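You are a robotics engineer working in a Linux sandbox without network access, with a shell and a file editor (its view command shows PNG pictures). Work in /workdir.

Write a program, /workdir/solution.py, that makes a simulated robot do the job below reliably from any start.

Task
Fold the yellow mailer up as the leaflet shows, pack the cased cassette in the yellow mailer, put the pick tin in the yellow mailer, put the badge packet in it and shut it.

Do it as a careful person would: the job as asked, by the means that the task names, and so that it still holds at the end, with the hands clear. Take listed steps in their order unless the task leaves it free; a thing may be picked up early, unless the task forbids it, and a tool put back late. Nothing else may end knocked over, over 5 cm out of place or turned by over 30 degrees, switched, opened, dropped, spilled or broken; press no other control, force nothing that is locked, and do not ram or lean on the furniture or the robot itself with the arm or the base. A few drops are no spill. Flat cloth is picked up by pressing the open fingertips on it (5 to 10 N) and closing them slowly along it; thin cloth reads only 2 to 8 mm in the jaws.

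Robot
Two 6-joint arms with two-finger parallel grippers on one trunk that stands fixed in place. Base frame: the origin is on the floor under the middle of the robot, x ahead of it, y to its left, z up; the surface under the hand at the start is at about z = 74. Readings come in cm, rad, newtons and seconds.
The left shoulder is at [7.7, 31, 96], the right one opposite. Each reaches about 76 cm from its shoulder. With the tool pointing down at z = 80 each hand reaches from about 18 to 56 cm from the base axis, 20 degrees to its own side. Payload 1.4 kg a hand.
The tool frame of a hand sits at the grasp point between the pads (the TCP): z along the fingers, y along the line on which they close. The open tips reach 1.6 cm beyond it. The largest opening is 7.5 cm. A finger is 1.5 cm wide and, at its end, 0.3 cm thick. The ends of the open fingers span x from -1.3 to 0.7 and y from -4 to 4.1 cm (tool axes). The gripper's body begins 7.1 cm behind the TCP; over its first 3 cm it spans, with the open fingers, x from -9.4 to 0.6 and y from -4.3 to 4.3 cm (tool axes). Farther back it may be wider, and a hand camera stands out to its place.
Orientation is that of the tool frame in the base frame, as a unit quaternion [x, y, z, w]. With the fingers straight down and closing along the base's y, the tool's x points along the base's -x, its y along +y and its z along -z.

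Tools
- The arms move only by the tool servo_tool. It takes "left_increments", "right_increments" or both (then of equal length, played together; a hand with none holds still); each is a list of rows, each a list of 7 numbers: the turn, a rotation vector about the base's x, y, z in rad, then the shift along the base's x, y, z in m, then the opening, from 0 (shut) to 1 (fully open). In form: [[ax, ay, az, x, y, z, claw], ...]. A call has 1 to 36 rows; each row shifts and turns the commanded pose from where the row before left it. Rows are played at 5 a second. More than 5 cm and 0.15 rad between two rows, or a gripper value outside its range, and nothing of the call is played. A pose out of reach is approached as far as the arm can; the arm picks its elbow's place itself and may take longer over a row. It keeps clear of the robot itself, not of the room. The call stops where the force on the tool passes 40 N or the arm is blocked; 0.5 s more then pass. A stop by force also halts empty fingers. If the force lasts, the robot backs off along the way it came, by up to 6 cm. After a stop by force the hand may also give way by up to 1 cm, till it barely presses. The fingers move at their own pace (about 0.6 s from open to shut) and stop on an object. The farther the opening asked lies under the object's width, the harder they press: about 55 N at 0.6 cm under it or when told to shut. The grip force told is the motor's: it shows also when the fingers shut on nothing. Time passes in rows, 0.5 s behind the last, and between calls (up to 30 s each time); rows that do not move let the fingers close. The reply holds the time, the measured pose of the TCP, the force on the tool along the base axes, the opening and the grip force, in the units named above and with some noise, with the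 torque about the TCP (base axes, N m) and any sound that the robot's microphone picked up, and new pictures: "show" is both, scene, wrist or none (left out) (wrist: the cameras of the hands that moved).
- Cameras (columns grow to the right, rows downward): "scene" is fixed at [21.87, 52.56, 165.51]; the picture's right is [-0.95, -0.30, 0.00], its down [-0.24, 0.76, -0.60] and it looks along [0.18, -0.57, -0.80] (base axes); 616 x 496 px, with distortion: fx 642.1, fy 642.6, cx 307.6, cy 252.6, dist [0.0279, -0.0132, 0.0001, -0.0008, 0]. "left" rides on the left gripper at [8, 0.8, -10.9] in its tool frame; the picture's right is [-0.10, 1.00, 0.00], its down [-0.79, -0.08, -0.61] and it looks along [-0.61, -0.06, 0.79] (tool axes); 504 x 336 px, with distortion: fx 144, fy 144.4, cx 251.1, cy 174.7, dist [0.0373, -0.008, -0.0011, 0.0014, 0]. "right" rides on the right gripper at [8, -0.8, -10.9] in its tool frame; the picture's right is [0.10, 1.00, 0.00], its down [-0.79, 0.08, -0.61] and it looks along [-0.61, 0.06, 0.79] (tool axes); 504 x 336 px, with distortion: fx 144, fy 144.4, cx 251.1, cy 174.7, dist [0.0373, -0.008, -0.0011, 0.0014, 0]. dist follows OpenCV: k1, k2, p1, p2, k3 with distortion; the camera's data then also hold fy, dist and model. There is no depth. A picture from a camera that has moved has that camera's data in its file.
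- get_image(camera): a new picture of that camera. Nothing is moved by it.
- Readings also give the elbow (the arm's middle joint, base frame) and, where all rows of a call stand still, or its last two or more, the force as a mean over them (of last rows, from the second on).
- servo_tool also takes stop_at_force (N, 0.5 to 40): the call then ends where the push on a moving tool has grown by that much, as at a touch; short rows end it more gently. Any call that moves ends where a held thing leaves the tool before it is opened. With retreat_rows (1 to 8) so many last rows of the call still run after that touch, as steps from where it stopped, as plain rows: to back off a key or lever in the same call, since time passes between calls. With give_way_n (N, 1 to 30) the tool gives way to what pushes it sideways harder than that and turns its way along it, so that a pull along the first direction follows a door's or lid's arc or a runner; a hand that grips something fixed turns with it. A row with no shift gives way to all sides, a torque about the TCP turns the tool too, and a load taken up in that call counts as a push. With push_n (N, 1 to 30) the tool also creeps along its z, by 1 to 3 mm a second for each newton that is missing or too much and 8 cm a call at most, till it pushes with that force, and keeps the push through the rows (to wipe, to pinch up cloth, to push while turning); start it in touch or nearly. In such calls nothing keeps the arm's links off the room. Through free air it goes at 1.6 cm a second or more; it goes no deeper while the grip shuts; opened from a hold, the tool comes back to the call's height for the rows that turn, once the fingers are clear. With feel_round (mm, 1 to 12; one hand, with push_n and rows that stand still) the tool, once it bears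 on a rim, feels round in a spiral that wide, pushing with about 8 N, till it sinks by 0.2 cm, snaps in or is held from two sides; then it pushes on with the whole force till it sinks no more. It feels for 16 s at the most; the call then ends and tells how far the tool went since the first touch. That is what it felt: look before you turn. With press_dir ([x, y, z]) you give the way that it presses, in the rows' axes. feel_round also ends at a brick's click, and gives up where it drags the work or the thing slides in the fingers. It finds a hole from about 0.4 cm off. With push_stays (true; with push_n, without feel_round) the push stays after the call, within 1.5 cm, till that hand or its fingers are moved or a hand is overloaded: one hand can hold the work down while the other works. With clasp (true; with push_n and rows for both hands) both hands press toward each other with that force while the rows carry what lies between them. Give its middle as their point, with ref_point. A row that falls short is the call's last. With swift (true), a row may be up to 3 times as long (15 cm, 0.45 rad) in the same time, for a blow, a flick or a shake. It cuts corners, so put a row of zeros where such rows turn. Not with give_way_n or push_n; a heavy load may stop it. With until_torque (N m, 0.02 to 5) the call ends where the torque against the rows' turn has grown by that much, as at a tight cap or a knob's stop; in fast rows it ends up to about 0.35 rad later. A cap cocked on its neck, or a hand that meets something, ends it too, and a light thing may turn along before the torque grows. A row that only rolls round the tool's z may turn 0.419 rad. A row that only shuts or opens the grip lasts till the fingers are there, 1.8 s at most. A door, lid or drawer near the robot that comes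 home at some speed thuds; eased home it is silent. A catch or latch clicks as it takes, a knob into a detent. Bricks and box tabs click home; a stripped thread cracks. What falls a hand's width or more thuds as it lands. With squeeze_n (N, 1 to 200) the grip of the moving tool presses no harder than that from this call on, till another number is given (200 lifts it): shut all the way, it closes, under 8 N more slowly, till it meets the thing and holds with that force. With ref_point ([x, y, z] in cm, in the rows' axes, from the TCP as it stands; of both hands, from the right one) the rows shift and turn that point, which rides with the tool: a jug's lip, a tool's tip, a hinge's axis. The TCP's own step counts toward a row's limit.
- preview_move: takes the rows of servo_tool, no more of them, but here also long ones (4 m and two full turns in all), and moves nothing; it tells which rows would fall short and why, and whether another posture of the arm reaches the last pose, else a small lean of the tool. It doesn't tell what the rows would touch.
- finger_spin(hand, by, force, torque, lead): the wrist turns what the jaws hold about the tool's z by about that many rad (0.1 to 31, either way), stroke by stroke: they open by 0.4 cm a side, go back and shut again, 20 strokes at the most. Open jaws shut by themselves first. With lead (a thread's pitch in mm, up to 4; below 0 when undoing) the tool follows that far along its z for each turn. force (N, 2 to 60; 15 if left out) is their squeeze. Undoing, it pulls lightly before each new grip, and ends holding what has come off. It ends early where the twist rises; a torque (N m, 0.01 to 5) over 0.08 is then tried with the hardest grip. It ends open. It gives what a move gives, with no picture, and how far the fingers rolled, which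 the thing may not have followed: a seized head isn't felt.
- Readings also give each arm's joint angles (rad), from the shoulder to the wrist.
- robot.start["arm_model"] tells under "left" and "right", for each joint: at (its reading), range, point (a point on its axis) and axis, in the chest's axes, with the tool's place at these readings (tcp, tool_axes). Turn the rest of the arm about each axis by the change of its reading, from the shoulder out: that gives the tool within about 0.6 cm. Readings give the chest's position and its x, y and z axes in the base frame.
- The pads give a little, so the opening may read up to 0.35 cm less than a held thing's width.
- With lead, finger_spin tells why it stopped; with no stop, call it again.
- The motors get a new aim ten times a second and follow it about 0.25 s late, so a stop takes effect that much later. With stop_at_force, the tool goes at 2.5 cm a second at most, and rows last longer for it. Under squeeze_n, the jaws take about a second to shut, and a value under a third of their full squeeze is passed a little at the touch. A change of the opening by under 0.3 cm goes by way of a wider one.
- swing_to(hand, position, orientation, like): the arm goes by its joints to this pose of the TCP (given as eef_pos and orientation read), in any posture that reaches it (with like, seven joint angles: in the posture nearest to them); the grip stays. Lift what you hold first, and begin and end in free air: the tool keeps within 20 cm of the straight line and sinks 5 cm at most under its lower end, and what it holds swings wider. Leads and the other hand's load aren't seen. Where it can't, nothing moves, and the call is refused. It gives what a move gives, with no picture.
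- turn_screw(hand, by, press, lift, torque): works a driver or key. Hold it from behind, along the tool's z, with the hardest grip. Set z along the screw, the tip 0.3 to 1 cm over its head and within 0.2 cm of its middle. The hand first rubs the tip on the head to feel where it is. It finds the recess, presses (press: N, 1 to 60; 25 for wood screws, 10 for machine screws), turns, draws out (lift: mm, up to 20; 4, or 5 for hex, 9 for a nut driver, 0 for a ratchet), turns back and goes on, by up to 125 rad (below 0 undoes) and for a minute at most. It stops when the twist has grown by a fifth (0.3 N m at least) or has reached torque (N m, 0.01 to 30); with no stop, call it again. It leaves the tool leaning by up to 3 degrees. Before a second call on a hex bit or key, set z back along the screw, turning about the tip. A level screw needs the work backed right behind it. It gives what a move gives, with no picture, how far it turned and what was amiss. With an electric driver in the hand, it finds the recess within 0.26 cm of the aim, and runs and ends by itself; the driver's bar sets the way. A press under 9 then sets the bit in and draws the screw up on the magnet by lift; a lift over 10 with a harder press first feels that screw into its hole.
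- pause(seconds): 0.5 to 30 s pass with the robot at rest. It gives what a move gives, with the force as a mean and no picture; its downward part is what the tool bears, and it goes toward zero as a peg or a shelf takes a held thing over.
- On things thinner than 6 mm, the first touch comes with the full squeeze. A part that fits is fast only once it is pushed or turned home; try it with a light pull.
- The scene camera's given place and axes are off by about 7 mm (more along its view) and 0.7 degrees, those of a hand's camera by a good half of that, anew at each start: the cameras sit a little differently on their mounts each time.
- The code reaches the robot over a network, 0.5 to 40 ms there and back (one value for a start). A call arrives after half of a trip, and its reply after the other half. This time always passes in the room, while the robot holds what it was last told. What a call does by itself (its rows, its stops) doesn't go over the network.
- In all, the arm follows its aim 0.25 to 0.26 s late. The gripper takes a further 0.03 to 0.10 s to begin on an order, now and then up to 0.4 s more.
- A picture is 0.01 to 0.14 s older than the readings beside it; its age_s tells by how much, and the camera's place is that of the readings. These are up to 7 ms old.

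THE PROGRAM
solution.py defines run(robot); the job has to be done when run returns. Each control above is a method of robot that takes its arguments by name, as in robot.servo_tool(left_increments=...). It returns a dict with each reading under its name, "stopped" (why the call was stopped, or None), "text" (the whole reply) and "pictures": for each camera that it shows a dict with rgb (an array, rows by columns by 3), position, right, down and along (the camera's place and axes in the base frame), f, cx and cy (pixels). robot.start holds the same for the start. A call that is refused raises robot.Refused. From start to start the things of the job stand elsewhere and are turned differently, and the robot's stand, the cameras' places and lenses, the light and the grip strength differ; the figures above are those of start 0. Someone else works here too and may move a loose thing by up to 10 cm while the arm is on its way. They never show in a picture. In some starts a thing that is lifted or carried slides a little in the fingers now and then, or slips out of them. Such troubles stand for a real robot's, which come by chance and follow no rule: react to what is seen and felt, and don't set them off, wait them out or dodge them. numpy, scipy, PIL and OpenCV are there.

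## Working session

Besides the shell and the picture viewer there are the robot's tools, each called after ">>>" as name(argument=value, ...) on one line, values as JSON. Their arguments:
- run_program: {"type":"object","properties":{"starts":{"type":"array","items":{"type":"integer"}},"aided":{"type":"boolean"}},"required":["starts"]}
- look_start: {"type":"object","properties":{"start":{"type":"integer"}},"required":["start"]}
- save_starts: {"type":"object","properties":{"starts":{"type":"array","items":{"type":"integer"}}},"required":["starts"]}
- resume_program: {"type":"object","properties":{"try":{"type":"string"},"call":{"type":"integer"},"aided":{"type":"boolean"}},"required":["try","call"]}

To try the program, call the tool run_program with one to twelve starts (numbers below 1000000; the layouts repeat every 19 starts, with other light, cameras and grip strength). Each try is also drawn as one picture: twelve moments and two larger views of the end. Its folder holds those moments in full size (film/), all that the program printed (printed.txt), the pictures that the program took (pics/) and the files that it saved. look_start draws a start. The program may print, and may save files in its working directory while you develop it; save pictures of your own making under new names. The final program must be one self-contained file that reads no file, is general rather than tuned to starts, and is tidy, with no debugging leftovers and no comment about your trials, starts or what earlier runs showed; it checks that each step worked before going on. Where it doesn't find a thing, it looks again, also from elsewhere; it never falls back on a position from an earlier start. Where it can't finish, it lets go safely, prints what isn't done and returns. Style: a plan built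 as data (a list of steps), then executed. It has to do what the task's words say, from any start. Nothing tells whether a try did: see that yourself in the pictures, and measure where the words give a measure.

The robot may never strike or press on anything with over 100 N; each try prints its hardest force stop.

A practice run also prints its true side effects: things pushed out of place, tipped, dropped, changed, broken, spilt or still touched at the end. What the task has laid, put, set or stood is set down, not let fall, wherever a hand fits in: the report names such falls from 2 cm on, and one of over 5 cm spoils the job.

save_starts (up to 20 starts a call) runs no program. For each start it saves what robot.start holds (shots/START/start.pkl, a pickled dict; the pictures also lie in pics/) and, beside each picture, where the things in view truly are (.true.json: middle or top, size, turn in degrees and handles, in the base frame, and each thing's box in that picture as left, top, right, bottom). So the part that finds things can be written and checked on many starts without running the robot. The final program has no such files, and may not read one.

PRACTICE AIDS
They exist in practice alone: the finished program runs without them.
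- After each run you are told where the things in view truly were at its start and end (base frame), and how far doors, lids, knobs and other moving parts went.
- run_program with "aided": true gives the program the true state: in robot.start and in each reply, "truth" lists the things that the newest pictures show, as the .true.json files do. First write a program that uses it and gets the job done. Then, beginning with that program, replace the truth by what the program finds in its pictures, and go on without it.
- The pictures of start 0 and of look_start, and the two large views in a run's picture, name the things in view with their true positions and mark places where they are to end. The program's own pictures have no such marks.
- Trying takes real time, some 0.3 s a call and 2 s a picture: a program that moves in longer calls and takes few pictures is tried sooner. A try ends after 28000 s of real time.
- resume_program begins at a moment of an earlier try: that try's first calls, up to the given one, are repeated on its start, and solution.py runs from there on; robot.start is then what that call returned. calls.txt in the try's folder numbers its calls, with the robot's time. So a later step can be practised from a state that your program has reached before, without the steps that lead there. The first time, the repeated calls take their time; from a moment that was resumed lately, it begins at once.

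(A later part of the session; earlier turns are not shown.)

```bash
cd /workdir && cat dev/e_items.py dev/f_job.py
```

```text
# ---------------------------------------------------------------- finding the things to pack

class Item:
    """A box-shaped thing of one colour. Its frame is at its middle, with x along it and y across the grip."""

    SLIDING, IN_HAND = [0, 1, 5], [0, 2, 4]

    def __init__(self, name, side, sizes, hue, coloured):
        self.name, self.side, self.sizes, self.hue, self.coloured = name, side, sizes, hue, coloured
        self.size, self.pose, self.packed = np.array(sizes[0]), None, False

    def footprint(self, pose, along, across):
        """Points that cover the item at a pose, with these margins."""
        half = self.size[:2] / 2 + (along, across)
        return carry(pose, [(*(half * shares), 0) for shares in product(np.linspace(-1, 1, 7), repeat=2)])

    def covers(self, points, margin):
        return (abs(carry(invert(self.pose), points)[..., :2]) < self.size[:2] / 2 + margin).all(-1)

    def mask(self, view):
        hue, saturation, value = np.moveaxis(view.hsv, 2, 0)
        centre, width, vivid = self.hue
        mask = ((abs(wrap(hue - centre)) < width) & (saturation > vivid) & (value > 0.16)).astype(np.uint8)
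        for contour in cv2.findContours(mask, cv2.RETR_EXTERNAL, cv2.CHAIN_APPROX_SIMPLE)[0]:
            cv2.drawContours(mask, [contour], 0, 1, cv2.FILLED)
        return cv2.morphologyEx(mask, cv2.MORPH_CLOSE, np.ones((3, 3), np.uint8)) > 0

    def shows(self, view):
        """The share of the item's body, where it is thought to be, that has its colour in a picture."""
        pixels = view.pixels(self.footprint(self.pose, -0.3, -0.3))
        return view.sample(pixels[None], self.mask(view).astype(np.float32)).mean()

    def evidence(self, view, mask, centre):
        """Rays through the unhidden pixels round a place, and which of these pixels have the item's colour."""
        distance = np.linalg.norm(centre - view.eye)
        corners = view.pixels(centre + 0.62 * self.size[0] * np.array(list(product((-1, 1), repeat=3))))
        corners = corners[corners[:, 0] > -5e3]
        if len(corners) < 4:
            return np.zeros((0, 3)), np.zeros(0, bool)
        low, high = (np.clip(edge, 0, mask.shape[::-1]).astype(int) for edge in (corners.min(0), corners.max(0)))
        stride = 1 + int(np.sqrt(np.prod(high - low) / 4000))
        rows, columns = np.mgrid[low[1]:high[1]:stride, low[0]:high[0]:stride].reshape(2, -1)
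        shown = (view.layers[rows, columns, 2] > distance + 3) | mask[rows, columns]
        rows, columns = rows[shown], columns[shown]
        rays = view.rays(np.c_[columns, rows]) if len(rows) else np.zeros((0, 3))
        near = np.linalg.norm(np.cross(rays, centre - view.eye), axis=1) < 0.5 * self.size[0] + 3.5
        return rays[near], mask[rows, columns][near]

    def overlap(self, pose, samples):
        """Intersection over union of the item's silhouettes and its colour."""
        high = self.size / 2
        low = np.r_[-high[:2], high[2] - min(self.coloured, self.size[2])]
        shared, total = 0, 0
        for eye, rays, coloured in samples:
            origin, local = carry(invert(pose), eye), rays @ pose[:3, :3] + 1e-9
            a, b = (low - origin) / local, (high - origin) / local
            enter = np.minimum(a, b)
            hit = enter.max(1) < np.maximum(a, b).min(1)
            counted = ~(hit & (enter.argmax(1) == 2) & (self.size[2] > self.size[1]))
            shared += np.sum(hit & coloured & counted)
            total += np.sum((hit | coloured) & counted)
        return shared / (total + 40)

    def fit(self, views, pose, freedoms, turns=(0,)):
        """Shifts and turns a pose till the silhouettes match; returns the match and the pose."""
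        samples = [(view.eye, *self.evidence(view, self.mask(view), pose[:3, 3])) for view in views]
        moves = np.r_[np.eye(6)[freedoms], -np.eye(6)[freedoms]] * [1, 1, 1, 0.2, 0.2, 0.2]
        results = []
        for angle in turns:
            best = pose @ frame(rotation=turn(Z, angle))
            match, step = self.overlap(best, samples), 1.0
            while step > 0.06:
                trials = [best @ nudge(step * move) for move in moves]
                matches = [self.overlap(trial, samples) for trial in trials]
                if max(matches) > match:
                    match, best = max(matches), trials[np.argmax(matches)]
                else:
                    step /= 2
            results.append((match, best))
        return max(results, key=lambda result: result[0])

    def search(self, views):
        """Looks all over the table for the item, resting any way it can; keeps the pose if the match is good."""
        best = (0.0, None, self.size)
        for size in self.sizes:
            self.size, places = np.array(size), []
            for view in views:
                _, _, stats, centres = cv2.connectedComponentsWithStats(self.mask(view).astype(np.uint8))
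                for area, ray in zip(stats[1:, 4], view.rays(centres)[1:]):
                    distance = (TABLE + size[2] / 2 - view.eye[2]) / min(ray[2], -1e-3)
                    place = view.eye + distance * ray
                    extent = area * (distance / view.lens[0, 0]) ** 2 * (ray @ view.pose[:3, 2]) ** 3
                    if area > 25 and 3 < extent < 130 and 12 < place[0] < 85 and abs(place[1]) < 60:
                        places.append((extent, place))
            tried = []
            for _, place in sorted(places, key=lambda entry: -entry[0]):
                if len(tried) < 4 and all(np.linalg.norm(place - other) > 3 for other in tried):
                    tried.append(place)
                    found = (*self.fit(views, frame(place), self.SLIDING, (0, 60, 120)), self.size)
                    best = max(best, found, key=lambda entry: entry[0])
        match, self.pose, self.size = best
        return match


def things_to_pack():
    return [Item("cased cassette", "right", [(10.9, 1.7, 6.9), (10.9, 6.9, 1.7)], (200, 22, 0.22), 7),
            Item("pick tin", "left", [(7.1, 4.7, 1.6)], (-3, 12, 0.27), 0.6),
            Item("badge packet", "left", [(7.0, 5.0, 1.6)], (138, 42, 0.13), 7)]


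# ---------------------------------------------------------------- free room on the table

class Room:
    """A map, in cells of half a cm, of where the table is free of everything but the things of the job."""

    CELL, CORNER, SHAPE = 0.5, np.array([10.0, -60.0]), (160, 240)

    def __init__(self, views, mailer, items):
        ground = np.dstack([*np.mgrid[:self.SHAPE[0], :self.SHAPE[1]] * self.CELL + self.CORNER[:, None, None],
                            np.full(self.SHAPE, TABLE)])
        busy, seen = 0, 0
        for view in views:
            pixels, distance = view.pixels(ground), np.linalg.norm(ground - view.eye, axis=2)
            layers, hsv = view.sample(pixels), view.sample(pixels, view.hsv)
            shown = cv2.erode((layers[..., 2] > distance).astype(np.uint8), np.ones((5, 5), np.uint8))
            contrast = cv2.morphologyEx(layers[..., 1], cv2.MORPH_GRADIENT, np.ones((3, 3), np.uint8))
            weight = shown * (view.lens[0, 0] / distance) ** 2 * (view.eye[2] - TABLE) / distance
            busy, seen = busy + weight * ((contrast > 0.13) | (hsv[..., 1] > 0.3)), seen + weight
        plain = (seen > 0) & (busy < 0.5 * seen)
        blank = mailer.covers(carry(invert(mailer.pose), ground))
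        ours = blank | np.any([item.covers(ground, 1.0) for item in items], axis=0)
        ours = cv2.dilate(ours.astype(np.uint8), np.ones((7, 7), np.uint8)) > 0
        free = cv2.morphologyEx((plain | ours).astype(np.uint8), cv2.MORPH_OPEN, np.ones((5, 5), np.uint8))
        labels = cv2.connectedComponents(free, connectivity=4)[1]
        free = labels == np.bincount(labels[blank]).argmax()
        first = free.argmax(0)[free.any(0)]
        self.near = self.CORNER[0] + self.CELL * np.median(first)
        self.free = free & (ground[..., 0] >= self.near)
        # The table's right edge shows poorly, so only what the things stand on now is trusted.
        self.right = min(item.footprint(item.pose, 0.3, 0.3)[:, 1].min() for item in items)

    def is_free(self, points):
        cells = np.round((points[..., :2] - self.CORNER) / self.CELL).astype(int)
        cells = np.clip(cells, 0, np.array(self.SHAPE) - 1)
        return self.free[cells[..., 0], cells[..., 1]]

    def far(self, y):
        """How far ahead the table is free over the width of the lid."""
        xs = np.arange(45, 89, self.CELL)
        free = self.is_free(np.dstack(np.meshgrid(xs, y + np.arange(-9, 10))))
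        return xs[np.argmax(np.r_[free.mean(0)[:-1] < 0.7, True])]


# ---------------------------------------------------------------- the job at hand

WORLD = np.eye(4)


def put(point, rotation, aside=0.0, depth=1.6):
    """The pose of a tool so turned whose fingertip, this far aside of its middle, is at the point."""
    return frame(np.asarray(point) - rotation @ [0.05, aside, depth], rotation)


def leaning(x, y, z, lean=0):
    """In the mailer's frame: fingertips at a point, with the hand's back and its lean toward the lid."""
    return put((x, y, z), attitude(90, lean, 90))


def raised(pose, height):
    return frame((0, 0, height)) @ pose


def backed(pose, distance):
    return pose @ frame((0, 0, -distance))


def squared(x, y):
    """The mailer's pose at a place on the table, with its lid away from the robot."""
    return frame((x, y, TABLE), turn(Z, -90))


class Job:
    """The robot and what it knows. Paths are lists of (tool pose, opening), by default in the mailer's frame."""

    def __init__(self, robot):
        self.robot = robot
        self.hands = Hands(robot)
        self.mailer = Mailer(self.hands)
        self.items = {item.name: item for item in things_to_pack()}
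        self.room = None
        self.middle = -4.0
        self.unsure = {}

    @property
    def folds(self):
        return self.mailer.folds

    def views(self, *cameras):
        return [self.mailer.view(camera, self.robot.get_image(camera=camera)["pictures"][camera])
                for camera in cameras or ("scene", *SIDES)]

    def expect(self, name, angle, low, high):
        """Notes that a fold is about to change, so that the next look measures it."""
        self.folds[name], self.unsure[name] = angle, (low, high)

    def look(self, doubt=1.0):
        views = self.views()
        if not self.mailer.track(views, doubt, self.unsure):
            raise Trouble("the mailer does not look as expected")
        self.unsure = {}
        return views

    def move(self, paths, base=None, **options):
        base = self.mailer.pose if base is None else base
        paths = {side: [(base @ pose, opening) for pose, opening in path] for side, path in paths.items()}
        self.hands.move(paths, **options)

    def go(self, side, *path, **options):
        self.move({side: path}, **options)

    def aim(self, side):
        return invert(self.mailer.pose) @ self.hands.aim[side]

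    def grip(self, side, opening, **options):
        self.go(side, (self.aim(side), opening), **options)

    def rise(self, side, height=12):
        """Takes a hand straight up to at least this height over the table."""
        now = self.aim(side)
        if now[2, 3] < height - 1:
            self.go(side, (raised(now, height - now[2, 3]), self.hands.opening[side]))

    def pinch(self, side, low, high, **options):
        """Shuts the fingers and makes sure that they hold something of about this thickness."""
        self.grip(side, 0, rest=2, **options)
        self.check_hold(side, low, high)

    def check_hold(self, side, low, high):
        if not low < self.hands.width(side) < high:
            raise Trouble(f"the {side} fingers read {self.hands.width(side):.1f} cm")

    def reaches(self, side, *poses):
        return self.hands.reaches(side, *[self.mailer.pose @ pose for pose in poses])

    def easiest(self, side, choices, poses_for):
        """The first choice whose poses are all in reach."""
        for choice in choices:
            if self.reaches(side, *poses_for(choice)):
                return choice
        raise Trouble(f"the work is out of the {side} hand's reach")

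    def towards(self, place, share=1.0):
        """The motion, in the mailer's frame, that takes the mailer this share of the way to a place."""
        return invert(self.mailer.pose) @ blend(self.mailer.pose, place, share)

    def hold_down(self, side, x, y, lean=0, opening=3, depth=2.4):
        """Presses the fingertips on card that lies on the table, leaning the hand as far as its reach needs."""
        def hand(z, lean, aside):
            return put((x, y, z), attitude(90, lean, 90 + SIDES[side] * aside))

        choices = product([*range(lean, 50, 5), *range(lean - 5, -1, -5)], (0, 35))
        choice = self.easiest(side, choices, lambda choice: [hand(z, *choice) for z in (12, -depth)])
        self.go(side, (hand(12, *choice), opening), (hand(1.5, *choice), opening))
        self.go(side, (hand(CARD - depth, *choice), opening), step=0.7)

    def miss(self, side, pose):
        """The shift, in the mailer's frame, from where the tool is to a pose."""
        return pose[:3, 3] - carry(invert(self.mailer.pose), self.hands.pose(side)[:3, 3])

    def drag(self, paths, extra=6, limit=7.0):
        """Slides pressed fingertips along paths, leading each hand by as much as friction holds it back."""
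        leads = dict.fromkeys(paths, np.zeros(3))
        last = len(next(iter(paths.values()))) - 1
        for index in [*range(last), *[last] * extra]:
            self.move({side: [(frame(leads[side]) @ path[index], self.hands.opening[side])] for side, path in paths.items()},
                      step=1.0)
            misses = {side: self.miss(side, path[index]) * (1, 1, 0) for side, path in paths.items()}
            for side, path in paths.items():
                lead = np.clip(leads[side] + 0.7 * misses[side], -limit, limit)
                ahead = raised(path[min(index + 1, last)], 1)
                leads[side] = next((lead * share for share in (1, 0.75, 0.5) if self.reaches(side, frame(lead * share) @ ahead)), 0 * lead)
            if index == last and np.abs(list(misses.values())).max() < 0.5:
                break
        self.move({side: [(path[-1], self.hands.opening[side])] for side, path in paths.items()})

    def stand_by(self, *sides):
        """Takes hands up and out to the sides, from where their cameras see the work."""
        paths = {}
        for side in sides or SIDES:
            now, opening = self.hands.aim[side], self.hands.opening[side]
            home = put((34, self.middle - SIDES[side] * 21, TABLE + 17), attitude(0, 20, 0))
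            rise = max(0, TABLE + 13 - now[2, 3])
            ways = [frame(now[:3, 3] + rise * Z, blend(now, home, share)[:3, :3]) for share in (0, 0.25, 0.5, 1)]
            paths[side] = [(next((way for way in ways if self.hands.reaches(side, way)), home), opening), (home, 4)]
        self.move(paths, WORLD, squeeze_n=200)
```

```bash
cd /workdir && cat dev/g_items.py dev/i_plan.py
```

```text
# ---------------------------------------------------------------- steps: looking round and making room

def survey(job):
    """Looks at the blank from several sides, which also calibrates the arms, then finds the rest."""
    mailer = job.mailer
    views = job.views()
    mailer.search(views, 25, 180)
    middle = np.clip(mailer.pose[1, 3], -12, 2)
    for x, aside, height, yaw, lean, toward in [(38, 12, 15, 0, 10, 0), (42, 17, 14, 0, 55, 90), (32, 15, 15, 70, 10, 0),
                                                (45, 12, 16, 0, 50, 0), (38, 29, 22, 0, 20, 0)]:
        job.move({side: [(put((x, middle - sign * aside, TABLE + height), attitude(sign * yaw, lean, sign * toward)), JAWS)]
                  for side, sign in SIDES.items()}, WORLD, rest=2)
        views += job.views()
    mailer.search(views[::2], 12, 40)
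    if not mailer.track(views, 3, {}):
        raise Trouble("the flat mailer is not to be seen")
    for item in job.items.values():
        if item.search(views[:3] + views[-6:]) < 0.45:
            find(job, item)
    job.room = Room(views, mailer, job.items.values())
    job.middle = best_middle(job)


def find(job, item):
    """Looks for an item from more and more places."""
    sign = SIDES[item.side]
    for x, y in [(None, None), (36, 24), (46, 14), (30, 10), (44, 36), (30, 38)]:
        if x:
            job.go(item.side, (put((x, -sign * y, TABLE + 22), attitude(0, 25, 0)), JAWS), base=WORLD, rest=2)
        if item.search(job.views("scene", item.side)) > 0.55:
            return
    raise Trouble(f"the {item.name} is not to be seen")


def flat_place(job, y):
    """Where the blank is to lie for folding: on the table's edge at most, and short of what stands behind."""
    return squared(min(max(35, job.room.near + 6), job.room.far(y) - 32), y)


# Where the leaning hands pass low over the table, as (half width, from y, to y) in the blank's frame.
SWEPT_LOW = [(27, -3, 19)]
SWEPT_TALL = {"ears": [(35.5, 8.5, 29), (29.5, -1.5, 9), (26.5, -16, 0)], "walls": [(36.5, -16, 9), (22, 0, 33)]}


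def barred(job, item, middle, stages):
    """A test for the points that the blank or a hand will sweep over in these stages of the work at this y."""
    flat = flat_place(job, middle)
    places = [blend(job.mailer.pose, flat, share) for share in np.linspace(0, 1, 6)] + [squared(41, middle)]
    places = [invert(place) for place in places]
    swept = [area for stage in stages for area in SWEPT_TALL[stage]] if item.size[2] > 3 else SWEPT_LOW

    def test(points):
        x, y, _ = carry(invert(flat), points).T
        return (any(np.any((abs(x) < half) & (low < y) & (y < high)) for half, low, high in swept)
                or any(job.mailer.covers(carry(place, points)).any() for place in places))
    return test


def in_the_way(job, middle, stage, margin):
    """The items that have to be moved before a stage, the outermost first."""
    items = [item for item in job.items.values() if (stage == "ears" or item.size[2] > 3)
             and barred(job, item, middle, [stage])(item.footprint(item.pose, margin, margin))]
    return sorted(items, key=lambda item: -abs(item.pose[1, 3] - middle))


def way_out(job, item, middle, stage):
    """A way to take an item to where it can stay for the rest of the folding, or at least for this stage."""
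    lasting = stage == "ears" and item.size[2] > 3 and way_aside(job, item, barred(job, item, middle, SWEPT_TALL))
    return lasting or way_aside(job, item, barred(job, item, middle, [stage]))


def best_middle(job):
    """The y for the folding that needs few things moved, with a place for each of them."""
    def trouble(middle):
        moves = len(in_the_way(job, middle, "ears", 1) + in_the_way(job, middle, "walls", 1))
        return 10 * moves + abs(middle - job.mailer.pose[1, 3]) / 2 + (middle + 4) ** 2 / 4

    def homeless(middle):
        poses, count = {item: item.pose for item in job.items.values()}, 0
        for item in in_the_way(job, middle, "ears", 0.5):
            way = way_out(job, item, middle, "ears")
            count += way is None
            item.pose = way[1] if way else item.pose
        for item, pose in poses.items():
            item.pose = pose
        return count

    counts = {}
    for middle in sorted(range(-12, 5, 2), key=trouble):
        counts[middle] = homeless(middle)
        if not counts[middle]:
            break
    return min(counts, key=counts.get)


def make_room(job, stage):
    for item in in_the_way(job, job.middle, stage, 0.5):
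        if way_out(job, item, job.middle, stage):
            move_aside(job, item, lambda: way_out(job, item, job.middle, stage))


def has_room(job, stage):
    return not any(way_out(job, item, job.middle, stage) for item in in_the_way(job, job.middle, stage, -0.5))


def square_up(job):
    """Slides the blank to its place under the fingertips of both hands. It slips, so they go farther than it has to."""
    job.look(2)
    if is_square(job):
        return
    place = flat_place(job, job.middle)
    ends = np.array([[-12, 0, 0], [12, 0, 0]])
    shares = np.linspace(0, min(1.6, 12 / abs(carry(job.towards(place), ends) - ends).max()), 8)

    def path_for(x, y, lean):
        rotation = job.towards(place)[:3, :3] @ attitude(90, lean, 90 + np.sign(x) * 30)
        return [put(carry(job.towards(place, share), (x, y, 0)), rotation) for share in shares]

    spots = {}
    for side, sign in SIDES.items():
        choices = [(sign * x, y, lean) for lean in (0, 15, 30) for x, y in ((12, 0), (10, 6), (16, 0), (10, -5), (9, 12))]
        spots[side] = job.easiest(side, choices, lambda spot: [raised(pose, z) for pose in path_for(*spot) for z in (0, 12)])
    job.move({side: [(raised(path_for(*spots[side])[0], 12), 0)] for side in SIDES})
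    job.look(2)
    job.move({side: [(raised(path_for(*spots[side])[0], 2), 0)] for side in SIDES})
    job.move({side: [(raised(path_for(*spots[side])[0], -1.2), 0)] for side in SIDES}, step=1.0)
    job.drag({side: [raised(pose, -1.2) for pose in path_for(*spots[side])[1:]] for side in SIDES})
    job.mailer.pose = job.mailer.pose @ job.towards(place, shares[-1] / 1.6)
    job.stand_by()
    job.look(3)


def is_square(job):
    offset = gap(job.mailer.pose, flat_place(job, job.middle))
    return np.hypot(*offset[:2]) < 2.5 and abs(np.degrees(offset[5])) < 6


# ---------------------------------------------------------------- steps: picking and packing

Grasp = namedtuple("Grasp", "skew short lean flip")


def packing_grasps(item, skews=(0, 12, -12)):
    return [Grasp(*values) for values in product(skews, [0], (20, 26) if item.size[0] < 8 else (0, 10, 20), (0, 180))]


def all_grasps():
    return [Grasp(*values) for values in product((0, 12, -12, 24, -24), (0, 1.5), (0, 15, 30, -20, -30, 40, 48), (0, 180))]


def holding(item, grasp, skewed=False):
    """The tool's pose in an item's frame. A skewed grasp turns the item square as the fingers shut."""
    height = max(item.size[2] - 2.5, 0.3 + 0.65 * np.sin(np.radians(abs(grasp.lean))))
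    tool = put((-grasp.short, 0, height - item.size[2] / 2), attitude(*np.array([grasp.skew * skewed, grasp.lean, grasp.skew * skewed])))
    return frame(rotation=turn(Z, grasp.flip)) @ tool


def hovering(item, tool):
    """Where the hand takes its last look; a standing item shows its colour only from the side."""
    return frame(7 * Z + 6 * tool[:3, 1] * np.sign(tool[1, 1]) * (item.size[2] > 3)) @ tool


def can_take(job, item, pose, grasp):
    tool = pose @ holding(item, grasp, True)
    tips = carry(tool, list(product((-2, 0.7), (-4.3, 4.3), [1])))
    others = [other for other in job.items.values() if other is not item and not other.packed]
    return (not any(other.covers(tips, 0).any() for other in others)
            and job.hands.reaches(item.side, tool, raised(tool, 9), hovering(item, tool)))


def can_pack(job, item, pose, **limits):
    return any(can_take(job, item, pose, grasp) for grasp in packing_grasps(item, **limits))


def sidle_up(item, tool):
    """A way round an item that barely fits the jaws: one finger comes down beside it and pushes, the other follows."""
    def tipped(angle, push):
        aside = JAWS / 2 - item.size[1] / 2 + push
        return about(carry(tool, (0, JAWS / 2 - aside, 1.6)), along, angle) @ tool @ frame((0, -aside, 0))

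    along = unit(np.cross(Z, tool[:3, 1]))
    return [raised(tipped(17, -1.4), 3), tipped(17, -1.4), tipped(17, 0.8), tipped(0, 1.3)]


def pick_up(job, item, plan):
    """Lifts an item, looking again just before. The plan gives a grasp and a place for it, which are returned."""
    side, opening = item.side, min(JAWS, item.size[1] + 3.3)
    for _ in range(4):
        way = plan()
        if way is None:
            raise Trouble(f"there is no way to move the {item.name}")
        before, grasp = item.pose, way[0]
        tool = before @ holding(item, grasp, True)
        job.go(side, (hovering(item, tool), opening), base=WORLD, rest=2)
        match, item.pose = item.fit(job.views(side), before, Item.SLIDING)
        change = gap(before, item.pose)
        if match < 0.6:
            find(job, item)
        elif np.linalg.norm(change[:3]) < 2 and abs(change[5]) < 0.2:
            tool = item.pose @ holding(item, grasp, True)
            tight = opening - item.size[1] < 1.5
            poses = sidle_up(item, tool) if tight else [raised(tool, 4.5), tool]
            job.go(side, *[(pose, opening) for pose in poses], base=WORLD, step=0.8 if tight else 1.5)
            job.pinch(side, item.size[1] - 0.5, item.size[1] + 0.4, squeeze_n=25)
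            job.go(side, (raised(poses[-1], 4), 0), base=WORLD, step=1.5)
            return way
    raise Trouble(f"the {item.name} keeps moving")


def set_down(job, item, tool, above, base):
    """Lowers the held item till the tool is at this pose, lets go and backs out the same way."""
    side = item.side
    job.go(side, (above, 0), base=base, step=3)
    job.check_hold(side, item.size[1] - 0.5, item.size[1] + 0.4)
    job.go(side, (tool, 0), base=base, step=1.5, rest=2)
    opening = min(JAWS, job.hands.width(side) + 1.0)
    job.grip(side, opening, rest=2)
    job.go(side, (above, opening), base=base, step=1.5, squeeze_n=200)


def free_places(job, item, is_barred):
    """Places on the item's side of the table from which it can be packed, the nearest first."""
    others = [other for other in job.items.values() if other is not item and not other.packed]
    spots = product(np.arange(22, 62, 1.5), np.arange(6, 54, 1.5) * -SIDES[item.side])
    for x, y in sorted(spots, key=lambda xy: np.linalg.norm(xy - item.pose[:2, 3])):
        centre = np.array([[x, y, TABLE]])
        if not job.room.is_free(centre).all() or is_barred(centre):
            continue
        for yaw in range(-80, 100, 20):
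            place = frame((x, y, item.pose[2, 3]), turn(Z, yaw))
            fingers = item.footprint(place, 0.5, 2)
            if (job.room.is_free(fingers).all() and item.footprint(place, 0, 0)[:, 1].min() > job.room.right
                    and not any(other.covers(fingers, 0.5).any() for other in others)
                    and not is_barred(item.footprint(place, 1.2, 1.2)) and can_pack(job, item, place, skews=[0])):
                yield place
                yield place @ frame(rotation=turn(Z, 180))


def way_aside(job, item, is_barred):
    """A grasp, and a free place not barred to which it can take the item; None if there is none."""
    places = list(islice(free_places(job, item, is_barred), 100))
    for grasp in all_grasps():
        if places and can_take(job, item, item.pose, grasp):
            start = raised(item.pose @ holding(item, grasp, True), 4)
            for place in places:
                tool = place @ holding(item, grasp)
                if job.hands.reaches(item.side, tool, *[blend(start, raised(tool, 4), share) for share in (1, 0.75, 0.5, 0.25)]):
                    return grasp, place
    return None


def move_aside(job, item, plan):
    grasp, item.pose = pick_up(job, item, plan)
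    tool = item.pose @ holding(item, grasp)
    set_down(job, item, tool, raised(tool, 4), WORLD)
    job.stand_by(item.side)
    find(job, item)


def pack(job, name, x):
    """Puts an item in the box: a standing one along the back wall, a lying one on the floor."""
    item = job.items[name]
    side, standing, small = item.side, item.size[2] > 3, item.size[0] < 8
    job.stand_by()
    job.look()
    find(job, item)
    if not can_pack(job, item, item.pose):
        box = invert(job.mailer.pose)
        move_aside(job, item, lambda: way_aside(job, item, lambda points: (abs(carry(box, points)[:, 0]) < 19).any()))
    floor = CARD + item.size[2] / 2
    if standing:
        place = frame((x, 3.4, floor), turn(X, 6) @ turn(Z, 180))
    else:
        cassette = job.items["cased cassette"]
        below = cassette.size[2] * (cassette.packed and cassette.size[2] < 3)
        place = frame((x, -1.1, floor + below), turn(Z, 90 if small else 180))
    grasp, _ = pick_up(job, item, lambda: next(
        ((grasp, place) for grasp in packing_grasps(item) if can_take(job, item, item.pose, grasp)), None))
    held = holding(item, grasp._replace(flip=0))
    above = frame((0, -2.4 * standing, 10)) @ place @ held
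    job.go(side, (raised(job.aim(side), 4), 0), (frame((SIDES[side] * 14, -1, 1)) @ above, 0), step=3)
    job.check_hold(side, item.size[1] - 0.5, item.size[1] + 0.4)
    set_down(job, item, place @ held, above, None)
    item.pose = job.mailer.pose @ place
    item.packed = item.shows(job.views(side)[0]) > 0.25
    job.stand_by(side)


def is_packed(job, name, x):
    return job.items[name].packed


# ---------------------------------------------------------------- the plan

# A step's "springs" name the folds that move if it has to let go midway: likely angle, least and most.
Step = namedtuple("Step", "title act check arguments springs tries", defaults=(None, (), {}, 4))

BACK = {"back wall": (25, 0, 70)}


def sprung_wall(side):
    return {f"{side} outer wall": (48, 0, 92), f"{side} wall top": (45, 0, 92), f"{side} inner wall": (35, 0, 100)}


PLAN = [
    Step("find the mailer and the things to pack", survey),
    Step("make room for folding", make_room, has_room, ("ears",), tries=6),
    Step("square the blank up", square_up, is_square, tries=6),
    Step("fold the left back ear", fold_back_ear, back_ear_stands, ("left",), {"left back ear": (45, 0, 120)}),
    Step("fold the right back ear", fold_back_ear, back_ear_stands, ("right",), {"right back ear": (45, 0, 120)}),
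    Step("make room for rolling the walls", make_room, has_room, ("walls",)),
    Step("crease the back wall", crease_back_wall, back_wall_stays, (18, 38.5), BACK),
    Step("crease the front wall", crease_front_wall, front_wall_is_creased, (), {"front wall": (15, 0, 50)}),
    Step("bend the back wall further", crease_back_wall, back_wall_stays, (33, 40), BACK),
    Step("raise the back wall halfway", crease_back_wall, back_wall_stays, (44, 41), BACK),
    Step("stand the front wall up", stand_front_wall, front_wall_stands, (), {"front wall": (60, 0, 120)}),
    Step("fold the right front ear in", fold_front_ear, front_ear_stands, ("right",), {"right front ear": (45, -20, 130)}),
    Step("fold the left front ear in", fold_front_ear, front_ear_stands, ("left",), {"left front ear": (45, -20, 130)}),
    Step("roll the left wall in", roll_wall, wall_is_rolled, ("left",), {"back wall": (45, 20, 95), **sprung_wall("left")}),
    Step("roll the right wall in", roll_wall, wall_is_rolled, ("right",), sprung_wall("right")),
    Step("set the box in the middle", place_box, box_is_placed),
    Step("pack the cased cassette", pack, is_packed, ("cased cassette", 0), tries=6),
    Step("pack the pick tin", pack, is_packed, ("pick tin", 3.2), tries=6),
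    Step("pack the badge packet", pack, is_packed, ("badge packet", -3.1), tries=6),
    Step("crease the tuck flap", crease_tuck, tuck_is_creased, (), {"lid": (0, -10, 20), "tuck": (25, 0, 70)}),
    Step("fold the lid's wings in", enter_wings, wings_are_in),
    Step("shut the lid", shut_lid, lid_is_shut, (), {"lid": (45, 10, 100), "tuck": (50, 20, 100)}),
]


def let_go(job):
    """Opens both hands a little, backs them off the work and takes them up."""
    hands = job.hands
    for side in SIDES:
        opening = min(JAWS, max(3, hands.width(side) + 1))
        now = hands.aim[side] = hands.pose(side)
        job.go(side, (now, opening), base=WORLD, rest=2)
        if now[2, 3] < TABLE + 12 and hands.reaches(side, backed(now, 4)):
            job.go(side, (backed(now, 4), opening), base=WORLD, step=1.5)
    job.stand_by()
    for side in SIDES:
        hands.reset(side)


def recover(job, step):
    """After trouble: lets go and sees how things now stand; tells whether that worked."""
    try:
        let_go(job)
        if job.room:
            for name, limits in step.springs.items():
                if name not in job.mailer.locked:
                    job.expect(name, *limits)
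            job.look(3)
        return True
    except (Trouble, job.robot.Refused) as trouble:
        print(f"Trouble while letting go: {trouble}.")
        return False


def carry_out(job, step):
    """Tries a step till its check passes; tells whether it did."""
    for _ in range(step.tries):
        try:
            step.act(job, *step.arguments)
            seen = True
        except (Trouble, job.robot.Refused) as trouble:
            print(f"Trouble ({step.title}): {trouble}.")
            seen = recover(job, step) and step.check is not None
        if seen and (step.check is None or step.check(job, *step.arguments)):
            return True
        print(f"Not yet done: {step.title}.")
    return False


def run(robot):
    job = Job(robot)
    for index, step in enumerate(PLAN):
        if not carry_out(job, step):
            print("Not done: " + "; ".join(rest.title for rest in PLAN[index:]) + ".")
            return
    print("The mailer is folded, packed and shut.")
```

```bash
cd /workdir && cat dev/h_fold.py
```

```text
# ---------------------------------------------------------------- steps: folding up the tray

def springs_back_to(angle):
    """Where a fold comes to rest after it has been bent this far."""
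    return 0.55 * (angle - 11)


def fold_back_ear(job, side):
    """One hand holds the blank; a finger of the other works the ear's edge up, slips under it and lays it right over."""
    sign, helper, ear = SIDES[side], OTHER[side], f"{side} back ear"

    def finger(x, z, lean=62):
        return put((sign * x, 9.5, z), attitude(90, lean, 90 + sign * 90), -sign * 2.17), 3.75

    def arc(radius, angle):
        x, _, z = spot("right back ear", {"right back ear": angle}, 9 + radius, 0)
        return finger(x, z, max(52, 62 - angle / 10))

    job.move({side: [finger(17, 12, 40)], helper: [(leaning(-sign * 8, 2, 12, 25), 4)]})
    job.hold_down(helper, -sign * 3.5, 9.5, lean=10, opening=4, depth=3.8)
    job.go(side, finger(16.5, 4))
    for _ in range(4):
        job.expect(ear, job.folds[ear], 0, 60)
        job.look()
        job.go(side, finger(16, 2), finger(15.8, -0.6), step=1)
        job.go(side, finger(12.6, -0.5), step=0.5)
        if job.folds[ear] > 9:
            break
        job.go(side, *[arc(3.6 + angle / 80, angle) for angle in range(10, 61, 10)], step=0.8)
        job.go(side, finger(16.5, 4), step=1.5)
    else:
        raise Trouble(f"the finger does not get under the {ear}")
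    job.expect(ear, 90, 0, 120)
    job.go(side, *[arc(3.8, angle) for angle in (*range(10, 171, 16), 180, 190)], step=1.2)
    job.go(side, finger(6, 4, 52), finger(8, 8, 52), step=2)
    job.rise(helper, 6)
    job.move({side: [finger(16, 13, 35)], helper: [(frame((-sign * 10, -4, 7)) @ job.aim(helper), 4)]})
    job.look()


def back_ear_stands(job, side):
    return job.folds[f"{side} back ear"] > 72


def hold_flap(job):
    job.hold_down("left", -16.5, -2, lean=25, opening=JAWS)


def take_back_ear(job):
    """Pinches the right back ear, the handle for the back wall; returns the tool's pose and its lean."""
    def at(lean):
        return put(spot("right back ear", job.folds, 12.5, 10.9, CARD / 2), attitude(90, lean, 90), depth=0.9)

    job.rise("right")
    lean = job.easiest("right", range(0, 40, 5), lambda lean: [at(lean), raised(at(lean), 7)])
    job.go("right", (raised(at(lean), 7), 3), rest=1)
    job.look()
    job.go("right", (raised(at(lean), 4), 3), (at(lean), 3), step=1.5)
    job.pinch("right", 0.1, 0.6)
    if job.folds["base"] < 5:
        return at(lean), lean
    wall = job.folds["back wall"]
    angles = np.linspace(wall - job.folds["base"], wall + 3, 5)
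    job.go("right", *[(with_back_wall(job, at(lean), angle), 0) for angle in angles], step=1.5)
    job.folds["base"] = 0
    hold_flap(job)
    leave_back_ear(job)
    return take_back_ear(job)


def leave_back_ear(job):
    job.grip("right", 3, rest=1)
    job.go("right", (raised(backed(job.aim("right"), 4), 3), 3), step=2)


def with_back_wall(job, tool, angle):
    """Where a tool that holds the back wall gets to as that is turned to an angle."""
    return placement("back wall", {"back wall": angle}) @ invert(placement("back wall", job.folds)) @ tool


def crease_back_wall(job, rest, forward):
    """Bends the back wall up so that it stays at an angle, and takes the mailer forward meanwhile."""
    tool, lean = take_back_ear(job)
    job.rise("left")
    start = job.folds["back wall"]
    top = min(11 + (rest + 6) / 0.55, start + 62 - lean)
    end = springs_back_to(top)
    x = min(max(forward + max(0, job.middle) / 2, job.room.near + 10.5), job.room.far(job.middle) - 32 + 0.27 * end)
    place = squared(x, job.middle)
    job.expect("back wall", start, 0, 70)
    angles = np.linspace(start, top, 9)[1:]
    job.go("right", *[(job.towards(place, (angle - start) / (top - start)) @ with_back_wall(job, tool, angle), 0)
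                      for angle in angles], step=1.5, rest=10)
    job.go("right", *[(job.towards(place) @ with_back_wall(job, tool, angle), 0)
                      for angle in np.linspace(top, end + 2, 5)[1:]], step=1.5)
    job.mailer.pose, job.folds["back wall"] = place, end
    if end < 40:
        hold_flap(job)
    leave_back_ear(job)
    job.look(1.5)


def back_wall_stays(job, rest, forward):
    return job.folds["back wall"] > rest - 4


def crease_front_wall(job):
    """The left hand holds the front wall down while the right tips the rest of the blank up."""
    def thumb(z, x=-7):
        return put((x, -7.6, z), attitude(0, 20, 0)), 0

    def tipped(angle):
        return about(np.array([0, -5.9, CARD / 2]), X, angle) @ tool, 0

    tool, _ = take_back_ear(job)
    job.rise("left")
    job.go("left", thumb(12, -10), thumb(8), thumb(1.5))
    job.go("left", thumb(-1.8), step=0.7)
    top = job.easiest("right", range(72, 40, -4), lambda angle: [tipped(angle)[0]])
    job.expect("front wall", 22, 0, 50)
    job.go("right", *[tipped(angle) for angle in np.linspace(0, top, 9)[1:]], step=1.5, rest=10)
    job.go("right", *[tipped(angle) for angle in np.linspace(top, 24, 6)[1:]], step=2)
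    job.go("left", thumb(3), thumb(12, -12))
    job.go("right", *[tipped(angle) for angle in (16, 8, 0)], step=2, rest=2)
    job.look(1.5)
    hold_flap(job)
    leave_back_ear(job)


def front_wall_is_creased(job):
    return job.folds["front wall"] > 15


def stand_front_wall(job):
    """The left hand pinches the front wall's edge and bends it far over, so that it springs back to upright."""
    def hand(angle, tilt, opening, along=5.5, inward=CARD / 2, slant=45, outer=False, sink=0.0):
        axes = np.c_[np.cross(Z, heading(90 - slant)), Z, heading(90 - slant)]
        rotation = placement("front wall", {"front wall": tilt})[:3, :3] @ axes
        point = spot("front wall", {"front wall": angle}, -5, -5.9 - along, inward) - sink * Z
        return put(point, rotation, -opening / 2 * outer), opening

    def under():
        start = job.folds["front wall"]
        return hand(start, max(55, start), 4, 5.8, -0.9, outer=True)[0]

    job.move({"right": [(leaning(14, 0, 14, 20), 3)], "left": [(put((-12, -10, 13), attitude(45, 20, 45)), 4)]})
    job.go("left", (backed(under(), 5), 4), step=3, rest=1)
    job.look()
    start = job.folds["front wall"]
    job.expect("front wall", start, 0, 120)
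    job.go("left", (backed(under(), 4), 4), (under(), 4), step=1)
    first = max(60, start)
    job.go("left", hand(max(40, start), max(58, start), 2.5, inward=0, outer=True), hand(first, first, 0, sink=0.8),
           step=0.7, rest=2)
    job.check_hold("left", 0.1, 0.6)
    place = squared(max(35, job.room.near + 6), job.middle)
    job.go("left", *[(job.towards(place, min(1, (angle - first) / (115 - first))) @ hand(angle, angle, 0, sink=0.2 + angle / 150)[0], 0)
                     for angle in np.linspace(first, 126, 8)[1:]], step=1.5)
    job.mailer.pose, job.folds["front wall"] = place, 122
    job.expect("front wall", 122, 90, 140)
    job.look(1.5)
    job.hold_down("right", 4.6, 3, lean=10, opening=1.5, depth=3.6)
    job.expect("front wall", 86, 30, 120)
    job.go("left", hand(140, 120, 2.4, 6.2, 0, outer=True), hand(152, 108, 3.3, 6.4, 0, 40, True),
           hand(166, 96, 3.8, 6.4, 0, 38, True), step=1)
    job.go("left", hand(180, 94, 3.8, 6.6, 0, 38, True), step=0.7)
    job.robot.pause(seconds=30)
    off = hand(80, 90, 3.8, 6.2, -0.7, 38, True)[0]
    job.go("left", *[hand(angle, 90, 3.8, 6.2, 0, 38, True) for angle in range(165, 89, -15)], (off, 3.8),
           (backed(off, 5), 3.8), step=1.5)
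    for side in SIDES:
        job.expect(f"{side} front ear", -10, -30, 20)
    job.stand_by("left")
    job.look()


def front_wall_stands(job):
    return job.folds["front wall"] > 74


def fold_front_ear(job, side):
    """One hand holds the blank; the other pinches the ear from above and turns it right round."""
    sign, ear = SIDES[side], f"{side} front ear"

    def hand(angle, turned=None):
        rotation = placement(ear, {**job.folds, ear: turned or angle})[:3, :3] @ np.c_[-sign * X, sign * Z, Y]
        return put(spot(ear, {**job.folds, ear: angle}, sign * 12.9, -10.7, CARD / 2), rotation)

    job.hold_down(OTHER[side], -sign * 16.5, 0, opening=JAWS, depth=2.0)
    job.rise(side)
    first = max(28, job.folds[ear])
    job.go(side, (backed(hand(job.folds[ear], first), 7), 4), rest=1)
    job.look()
    start = job.folds[ear]
    job.expect(ear, 90, -20, 130)
    job.go(side, (backed(hand(start, first), 5), 4), (hand(start, first), 4), step=1.5)
    job.go(side, (hand(first), 0), step=0.7, rest=2)
    job.check_hold(side, 0.1, 0.6)
    job.go(side, *[(hand(angle), 0) for angle in np.linspace(first, 168, 13)[1:]], step=1, rest=15)
    job.go(side, *[(hand(angle), 0) for angle in range(150, 89, -12)], step=1.5)
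    job.grip(side, 3, rest=1)
    job.go(side, (backed(hand(90), 8), 3), step=2)
    job.look()


def front_ear_stands(job, side):
    return 75 < job.folds[f"{side} front ear"] < 110


def hold_back_wall_up(job):
    if job.folds["base"] < 5 and job.folds["left outer wall"] < 15:
        hold_flap(job)
    tool, _ = take_back_ear(job)
    job.go("right", *[(with_back_wall(job, tool, angle), 0) for angle in np.linspace(job.folds["back wall"], 95, 7)[1:]],
           step=1.5, rest=5)
    job.expect("back wall", 92, 76, 104)
    job.rise("left", 9)
    job.look()


def take_side_wall(job, side, y=2.5, z=4.0, lean=45):
    """Pinches a finished side wall; returns the tool's pose."""
    x = SIDES[side] * 8.95
    job.go(side, (leaning(x, -3, 12, lean), 3.2), (leaning(x, y, z, lean), 3.2), step=2)
    job.pinch(side, 0.6, 1.4)
    return leaning(x, y, z, lean)


def wall_hand(side, x, z, lean, opening):
    """A hand at a side wall with the inner face of its outer finger at a point, leant toward the box."""
    sign = SIDES[side]
    return put((sign * x, 0.5, z), turn(Y, sign * lean) @ attitude(90, 30, 90), sign * opening / 2), opening


def lift_side_wall(job, side, held):
    """The other hand rolls the box, so that a finger gets under the long flap and stands it up."""
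    sign, helper = SIDES[side], OTHER[side]

    def under(outer, bend, along):
        folds = {"right outer wall": outer, "right wall top": bend, "right inner wall": bend}
        return wall_hand(side, *spot("right inner wall", folds, 17.32 + along, 0)[::2], min(55, 38 + outer / 2.5), 0)

    rolled = about(np.array([-sign * 9.32, 0, 0]), Y, -sign * 9) @ held
    job.move({helper: [(rolled, 0)], side: [wall_hand(side, 26.5, 9, 25, 0)]}, step=2)
    job.go(side, wall_hand(side, 26, 1.3, 32, 0), wall_hand(side, 24, 1.2, 40, 0), wall_hand(side, 21.8, 1.4, 46, 0), step=1.5)
    job.move({helper: [(held, 0)], side: [under(25, 4, 3.2)]}, step=1)
    job.go(side, *[under(angle, angle / 8, 2.8) for angle in (40, 55, 70, 85)], step=1.5)
    job.folds.update({f"{side} wall top": 6, f"{side} inner wall": 5})
    job.expect(f"{side} outer wall", 84, 0, 100)
    job.look()
    if job.folds[f"{side} outer wall"] < 65:
        raise Trouble(f"the {side} wall did not come up")


def curl_side_wall(job, side, held):
    """One finger rolls the long flap inward and down while the other stays outside the wall."""
    def over(angle, radius, lean, opening, ahead=0.0):
        x, _, z = np.array([9.32, 0, 7.46]) + turn(Y, -angle) @ [-ahead, 0, radius]
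        return wall_hand(side, x, z, lean, opening)

    if job.folds[f"{side} wall top"] + job.folds[f"{side} inner wall"] < 45:
        lift_side_wall(job, side, held)
        job.go(side, over(10, 3.4, 55, 3), over(20, 3.5, 52, 5.5), over(45, 3.8, 42, 6.2, 0.4), step=1.2)
    else:
        job.go(side, wall_hand(side, 19, 15, 40, 6.4))
        job.go(side, *[wall_hand(side, *place, 6.4) for place in ((14, 12, 52), (12, 9.5, 55), (7, 10, 45))], step=1.2)
    job.go(side, over(70, 4.1, 28, 6.4, 0.5), over(95, 4.5, 14, 6.4, 0.5), over(120, 5.0, 0, 5.8, 0.4),
           over(138, 5.8, -10, 5.6, 0.3), step=1)
    job.folds.update({f"{side} outer wall": 90, f"{side} wall top": 95, f"{side} inner wall": 42})


def seat_side_wall(job, side):
    """Squeezes the inner wall against the outer, then presses the wall down with the palm till its tabs click home."""
    def squeezing(opening):
        x, _, z = np.array([9.5, 0, 7.6]) + turn(Y, -15) @ [-opening, 0, -4.9]
        return wall_hand(side, x, z, -15, opening)

    def astride(z, opening, back=0.0):
        return leaning(SIDES[side] * 8.9, 0.5 - back, z, 33), opening

    clicks = job.hands.clicks
    job.go(side, squeezing(4.6), squeezing(1.6), step=0.5)
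    for slack in (1.0, 0.85, 1.15):
        job.grip(side, 0, rest=3)
        job.go(side, astride(3, 0), step=0.5)
        job.check_hold(side, 0.6, 1.4)
        job.grip(side, slack, rest=3)
        for depth in np.arange(1, 6.1, 0.7):
            job.go(side, astride(-depth, slack, depth / 4), step=0.5)
            if job.hands.force(side)[2] > 25:
                break
        job.go(side, astride(2.5, slack), step=1)
        if job.hands.clicks > clicks:
            break
    else:
        raise Trouble(f"the tabs of the {side} wall do not click home")
    job.go(side, astride(3, 2.5), step=1)
    for part in ("outer wall", "wall top", "inner wall", "front ear", "back ear"):
        job.folds[f"{side} {part}"] = 90
        job.mailer.locked.add(f"{side} {part}")


def leave_side_wall(job, side):
    """Opens the fingers and draws them out, tipped away from the other hand."""
    sign = SIDES[side]
    tipped = about(np.array([sign * 8.95, 0, 6.5]), Y, sign * 14) @ job.aim(side)
    job.grip(side, 3.2, rest=1)
    job.go(side, (tipped, 3.2), (frame((sign * 1.5, -2, 7)) @ tipped, 3.2), step=2)
    job.stand_by(side)


def roll_wall(job, side):
    """Rolls a side wall in over the ears. The first needs the back wall held up, the second is held by the first."""
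    if side == "left":
        hold_back_wall_up(job)
        curl_side_wall(job, side, about(np.array([0, 5.9, CARD / 2]), X, -4) @ job.aim("right"))
    else:
        curl_side_wall(job, side, take_side_wall(job, "left", z=4.2, lean=52))
        leave_side_wall(job, "left")
        job.look()
    seat_side_wall(job, side)
    leave_side_wall(job, side)
    if side == "left":
        leave_back_ear(job)
        job.stand_by("right")
    job.expect("back wall", 85, 30, 95)
    job.look(2)


def wall_is_rolled(job, side):
    return min(job.folds[f"{side} outer wall"], job.folds["back wall"]) > 76


def move_box(job, x, y):
    tool = take_side_wall(job, "left", z=3.5)
    job.go("left", (job.towards(squared(x, y)) @ tool, 0), step=1.5, rest=2)
    job.mailer.pose = squared(x, y)


def place_box(job):
    job.middle = -3
    move_box(job, 40, job.middle)
    leave_side_wall(job, "left")
    job.look(1.5)


def box_is_placed(job):
    offset = gap(job.mailer.pose, squared(40, job.middle))
    return np.hypot(*offset[:2]) < 2.5 and abs(np.degrees(offset[5])) < 6


# ---------------------------------------------------------------- steps: shutting the lid

def crease_tuck(job):
    """The left hand holds the box while the right pinches the tuck flap and bends it forward."""
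    def hand(lid, tuck, opening, tilt=None):
        folds = {**job.folds, "lid": lid, "tuck": tuck}
        axes = np.c_[np.cross(Z, -heading(55)), Z, -heading(55)]
        rotation = placement("tuck", {**folds, "tuck": tilt or tuck})[:3, :3] @ axes
        return put(spot("tuck", folds, 4, 28.95, CARD / 2), rotation), opening

    move_box(job, 41.5, -1)
    job.look()
    lid, tuck = job.folds["lid"], job.folds["tuck"]
    job.expect("tuck", 46, 0, 70)
    job.go("right", (backed(hand(lid, tuck, 5, tuck + 15)[0], 5.5), 5))
    job.go("right", hand(lid, tuck, 5, tuck + 12), step=1.5)
    job.go("right", hand(3, tuck + 6, 0), rest=2)
    job.check_hold("right", 0.1, 0.6)
    job.go("right", *[hand(3 - angle / 8.4, angle, 0) for angle in np.linspace(tuck + 6, 92, 7)[1:]], step=1.5)
    job.go("right", *[hand((48 - angle) / 6, angle, 0) for angle in (80, 65, 48)], step=1.5)
    job.go("right", hand(0, 48, 4), (backed(hand(0, 48, 4)[0], 5), 4), step=2)
    job.go("right", (leaning(20, -3, 22, 30), 4))
    leave_side_wall(job, "left")
    job.look()


def tuck_is_creased(job):
    return job.folds["tuck"] > 35


def enter_wings(job):
    """Both hands pinch the lid's wings, fold them in and lower the lid till they are well inside the walls."""
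    def hand(side, wing, lid, tilt=None, hinge=None):
        sign, name = SIDES[side], f"{side} lid wing"
        fingers = -heading(90 - sign * 48)
        axes = np.c_[np.cross(sign * Z, fingers), sign * Z, fingers]
        rotation = placement(name, {**job.folds, "lid": hinge or lid, name: tilt or wing})[:3, :3] @ axes
        return put(spot(name, {**job.folds, "lid": lid, name: wing}, sign * 12.68, 20.2, CARD / 2), rotation)

    def both(opening, *states, back=0, **options):
        job.move({side: [(backed(hand(side, *state), back), opening) for state in states] for side in SIDES}, **options)

    lid = job.folds["lid"]
    both(5, (0, lid, 18), back=5, rest=1)
    job.look()
    both(5, (0, lid, 14), step=1.5)
    both(0, (8, lid), rest=2)
    for side in SIDES:
        job.check_hold(side, 0.1, 0.6)
        job.expect(f"{side} lid wing", 88, 40, 100)
    both(0, *[(wing, lid) for wing in (15, 30, 45, 60, 75, 86, 92)], step=1.5)
    job.look()
    hinge = min(job.easiest(side, range(30, 0, -4), lambda angle: [backed(hand(side, 92, 50, None, angle), back) for back in (0, 3.5)])
                for side in SIDES)
    both(0, *[(92, angle) for angle in np.linspace(lid, hinge, 5)[1:]], step=0.7)
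    both(0, (92, hinge), squeeze_n=8, rest=3)
    both(0, *[(92, angle, None, hinge) for angle in np.linspace(hinge, 50, 5)[1:]], step=0.5)
    job.robot.pause(seconds=15)
    job.expect("lid", 42, 10, 70)
    both(2.5, (90, 50, None, hinge), rest=1)
    both(2.5, (90, 50, None, hinge), back=3.5, step=1.5, squeeze_n=200)
    job.move({side: [(frame((sign * 5, 0, 2)) @ job.aim(side) @ frame(rotation=turn(Y, 15)), 2.5)]
              for side, sign in SIDES.items()})
    job.stand_by()
    job.expect("tuck", 45, 20, 80)
    job.look()


def wings_are_in(job):
    return job.folds["lid"] > 33


def shut_lid(job):
    """The left hand backs the box. The right one forks the tuck flap, steers it behind the front wall and presses."""
    def prop(x, y, z):
        return put((x, y, z), attitude(0, 54, 0)), 5.5

    bias = np.zeros(3)

    def fork(y, z, lean, opening=JAWS, finger=1, step=0.6):
        rotation = turn(X, lean) @ turn(Y, 20) @ attitude(180)
        tip = np.array([0.7, finger * opening / 2, 1.6])
        job.go("right", (frame((0, y, z) + bias - rotation @ tip, rotation), opening), step=step)
        reached = carry(invert(job.mailer.pose) @ job.hands.pose("right"), tip)
        bias[1:] = np.clip(bias + 0.7 * ((0, y, z) - reached), -2.5, 2.5)[1:]

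    job.go("left", prop(-15, 9, 11), prop(-13, 11.2, 6), prop(3, 11.2, 5))
    job.go("left", prop(3, 9.2, 5), step=0.7)
    fork(-6, 21, 15, step=4)
    job.look(1.5)
    fork(-6, 15.8, 15, step=1)
    for y, z in ((-6.1, 14), (-5.5, 12.3), (-4.3, 11.2), (-4.1, 10.8)):
        fork(y, z, 18)
    for y, z, lean, opening in ((-4.1, 10.4, 22, 5.6), (-4.2, 9.4, 27, 5.3), (-4.4, 8.4, 32, 5.2)):
        fork(y, z, lean, opening)
    bias[1] = 0
    for y, z, lean, opening in ((-0.3, 10.5, 20, 6), (-0.4, 10, 5, JAWS), (-0.6, 8.5, 0, JAWS), (-0.6, 6.8, 0, JAWS)):
        fork(y, z, lean, opening, finger=-1)
    job.expect("lid", 95, 10, 100)
    job.expect("tuck", 84, 30, 100)
    job.go("right", (raised(job.aim("right"), 10), JAWS), step=1)
    job.go("left", prop(3, 11.2, 5), prop(-14, 11.2, 7))
    job.stand_by()
    job.look(1.5)


def lid_is_shut(job):
    return job.folds["lid"] + job.folds["back wall"] > 172
```

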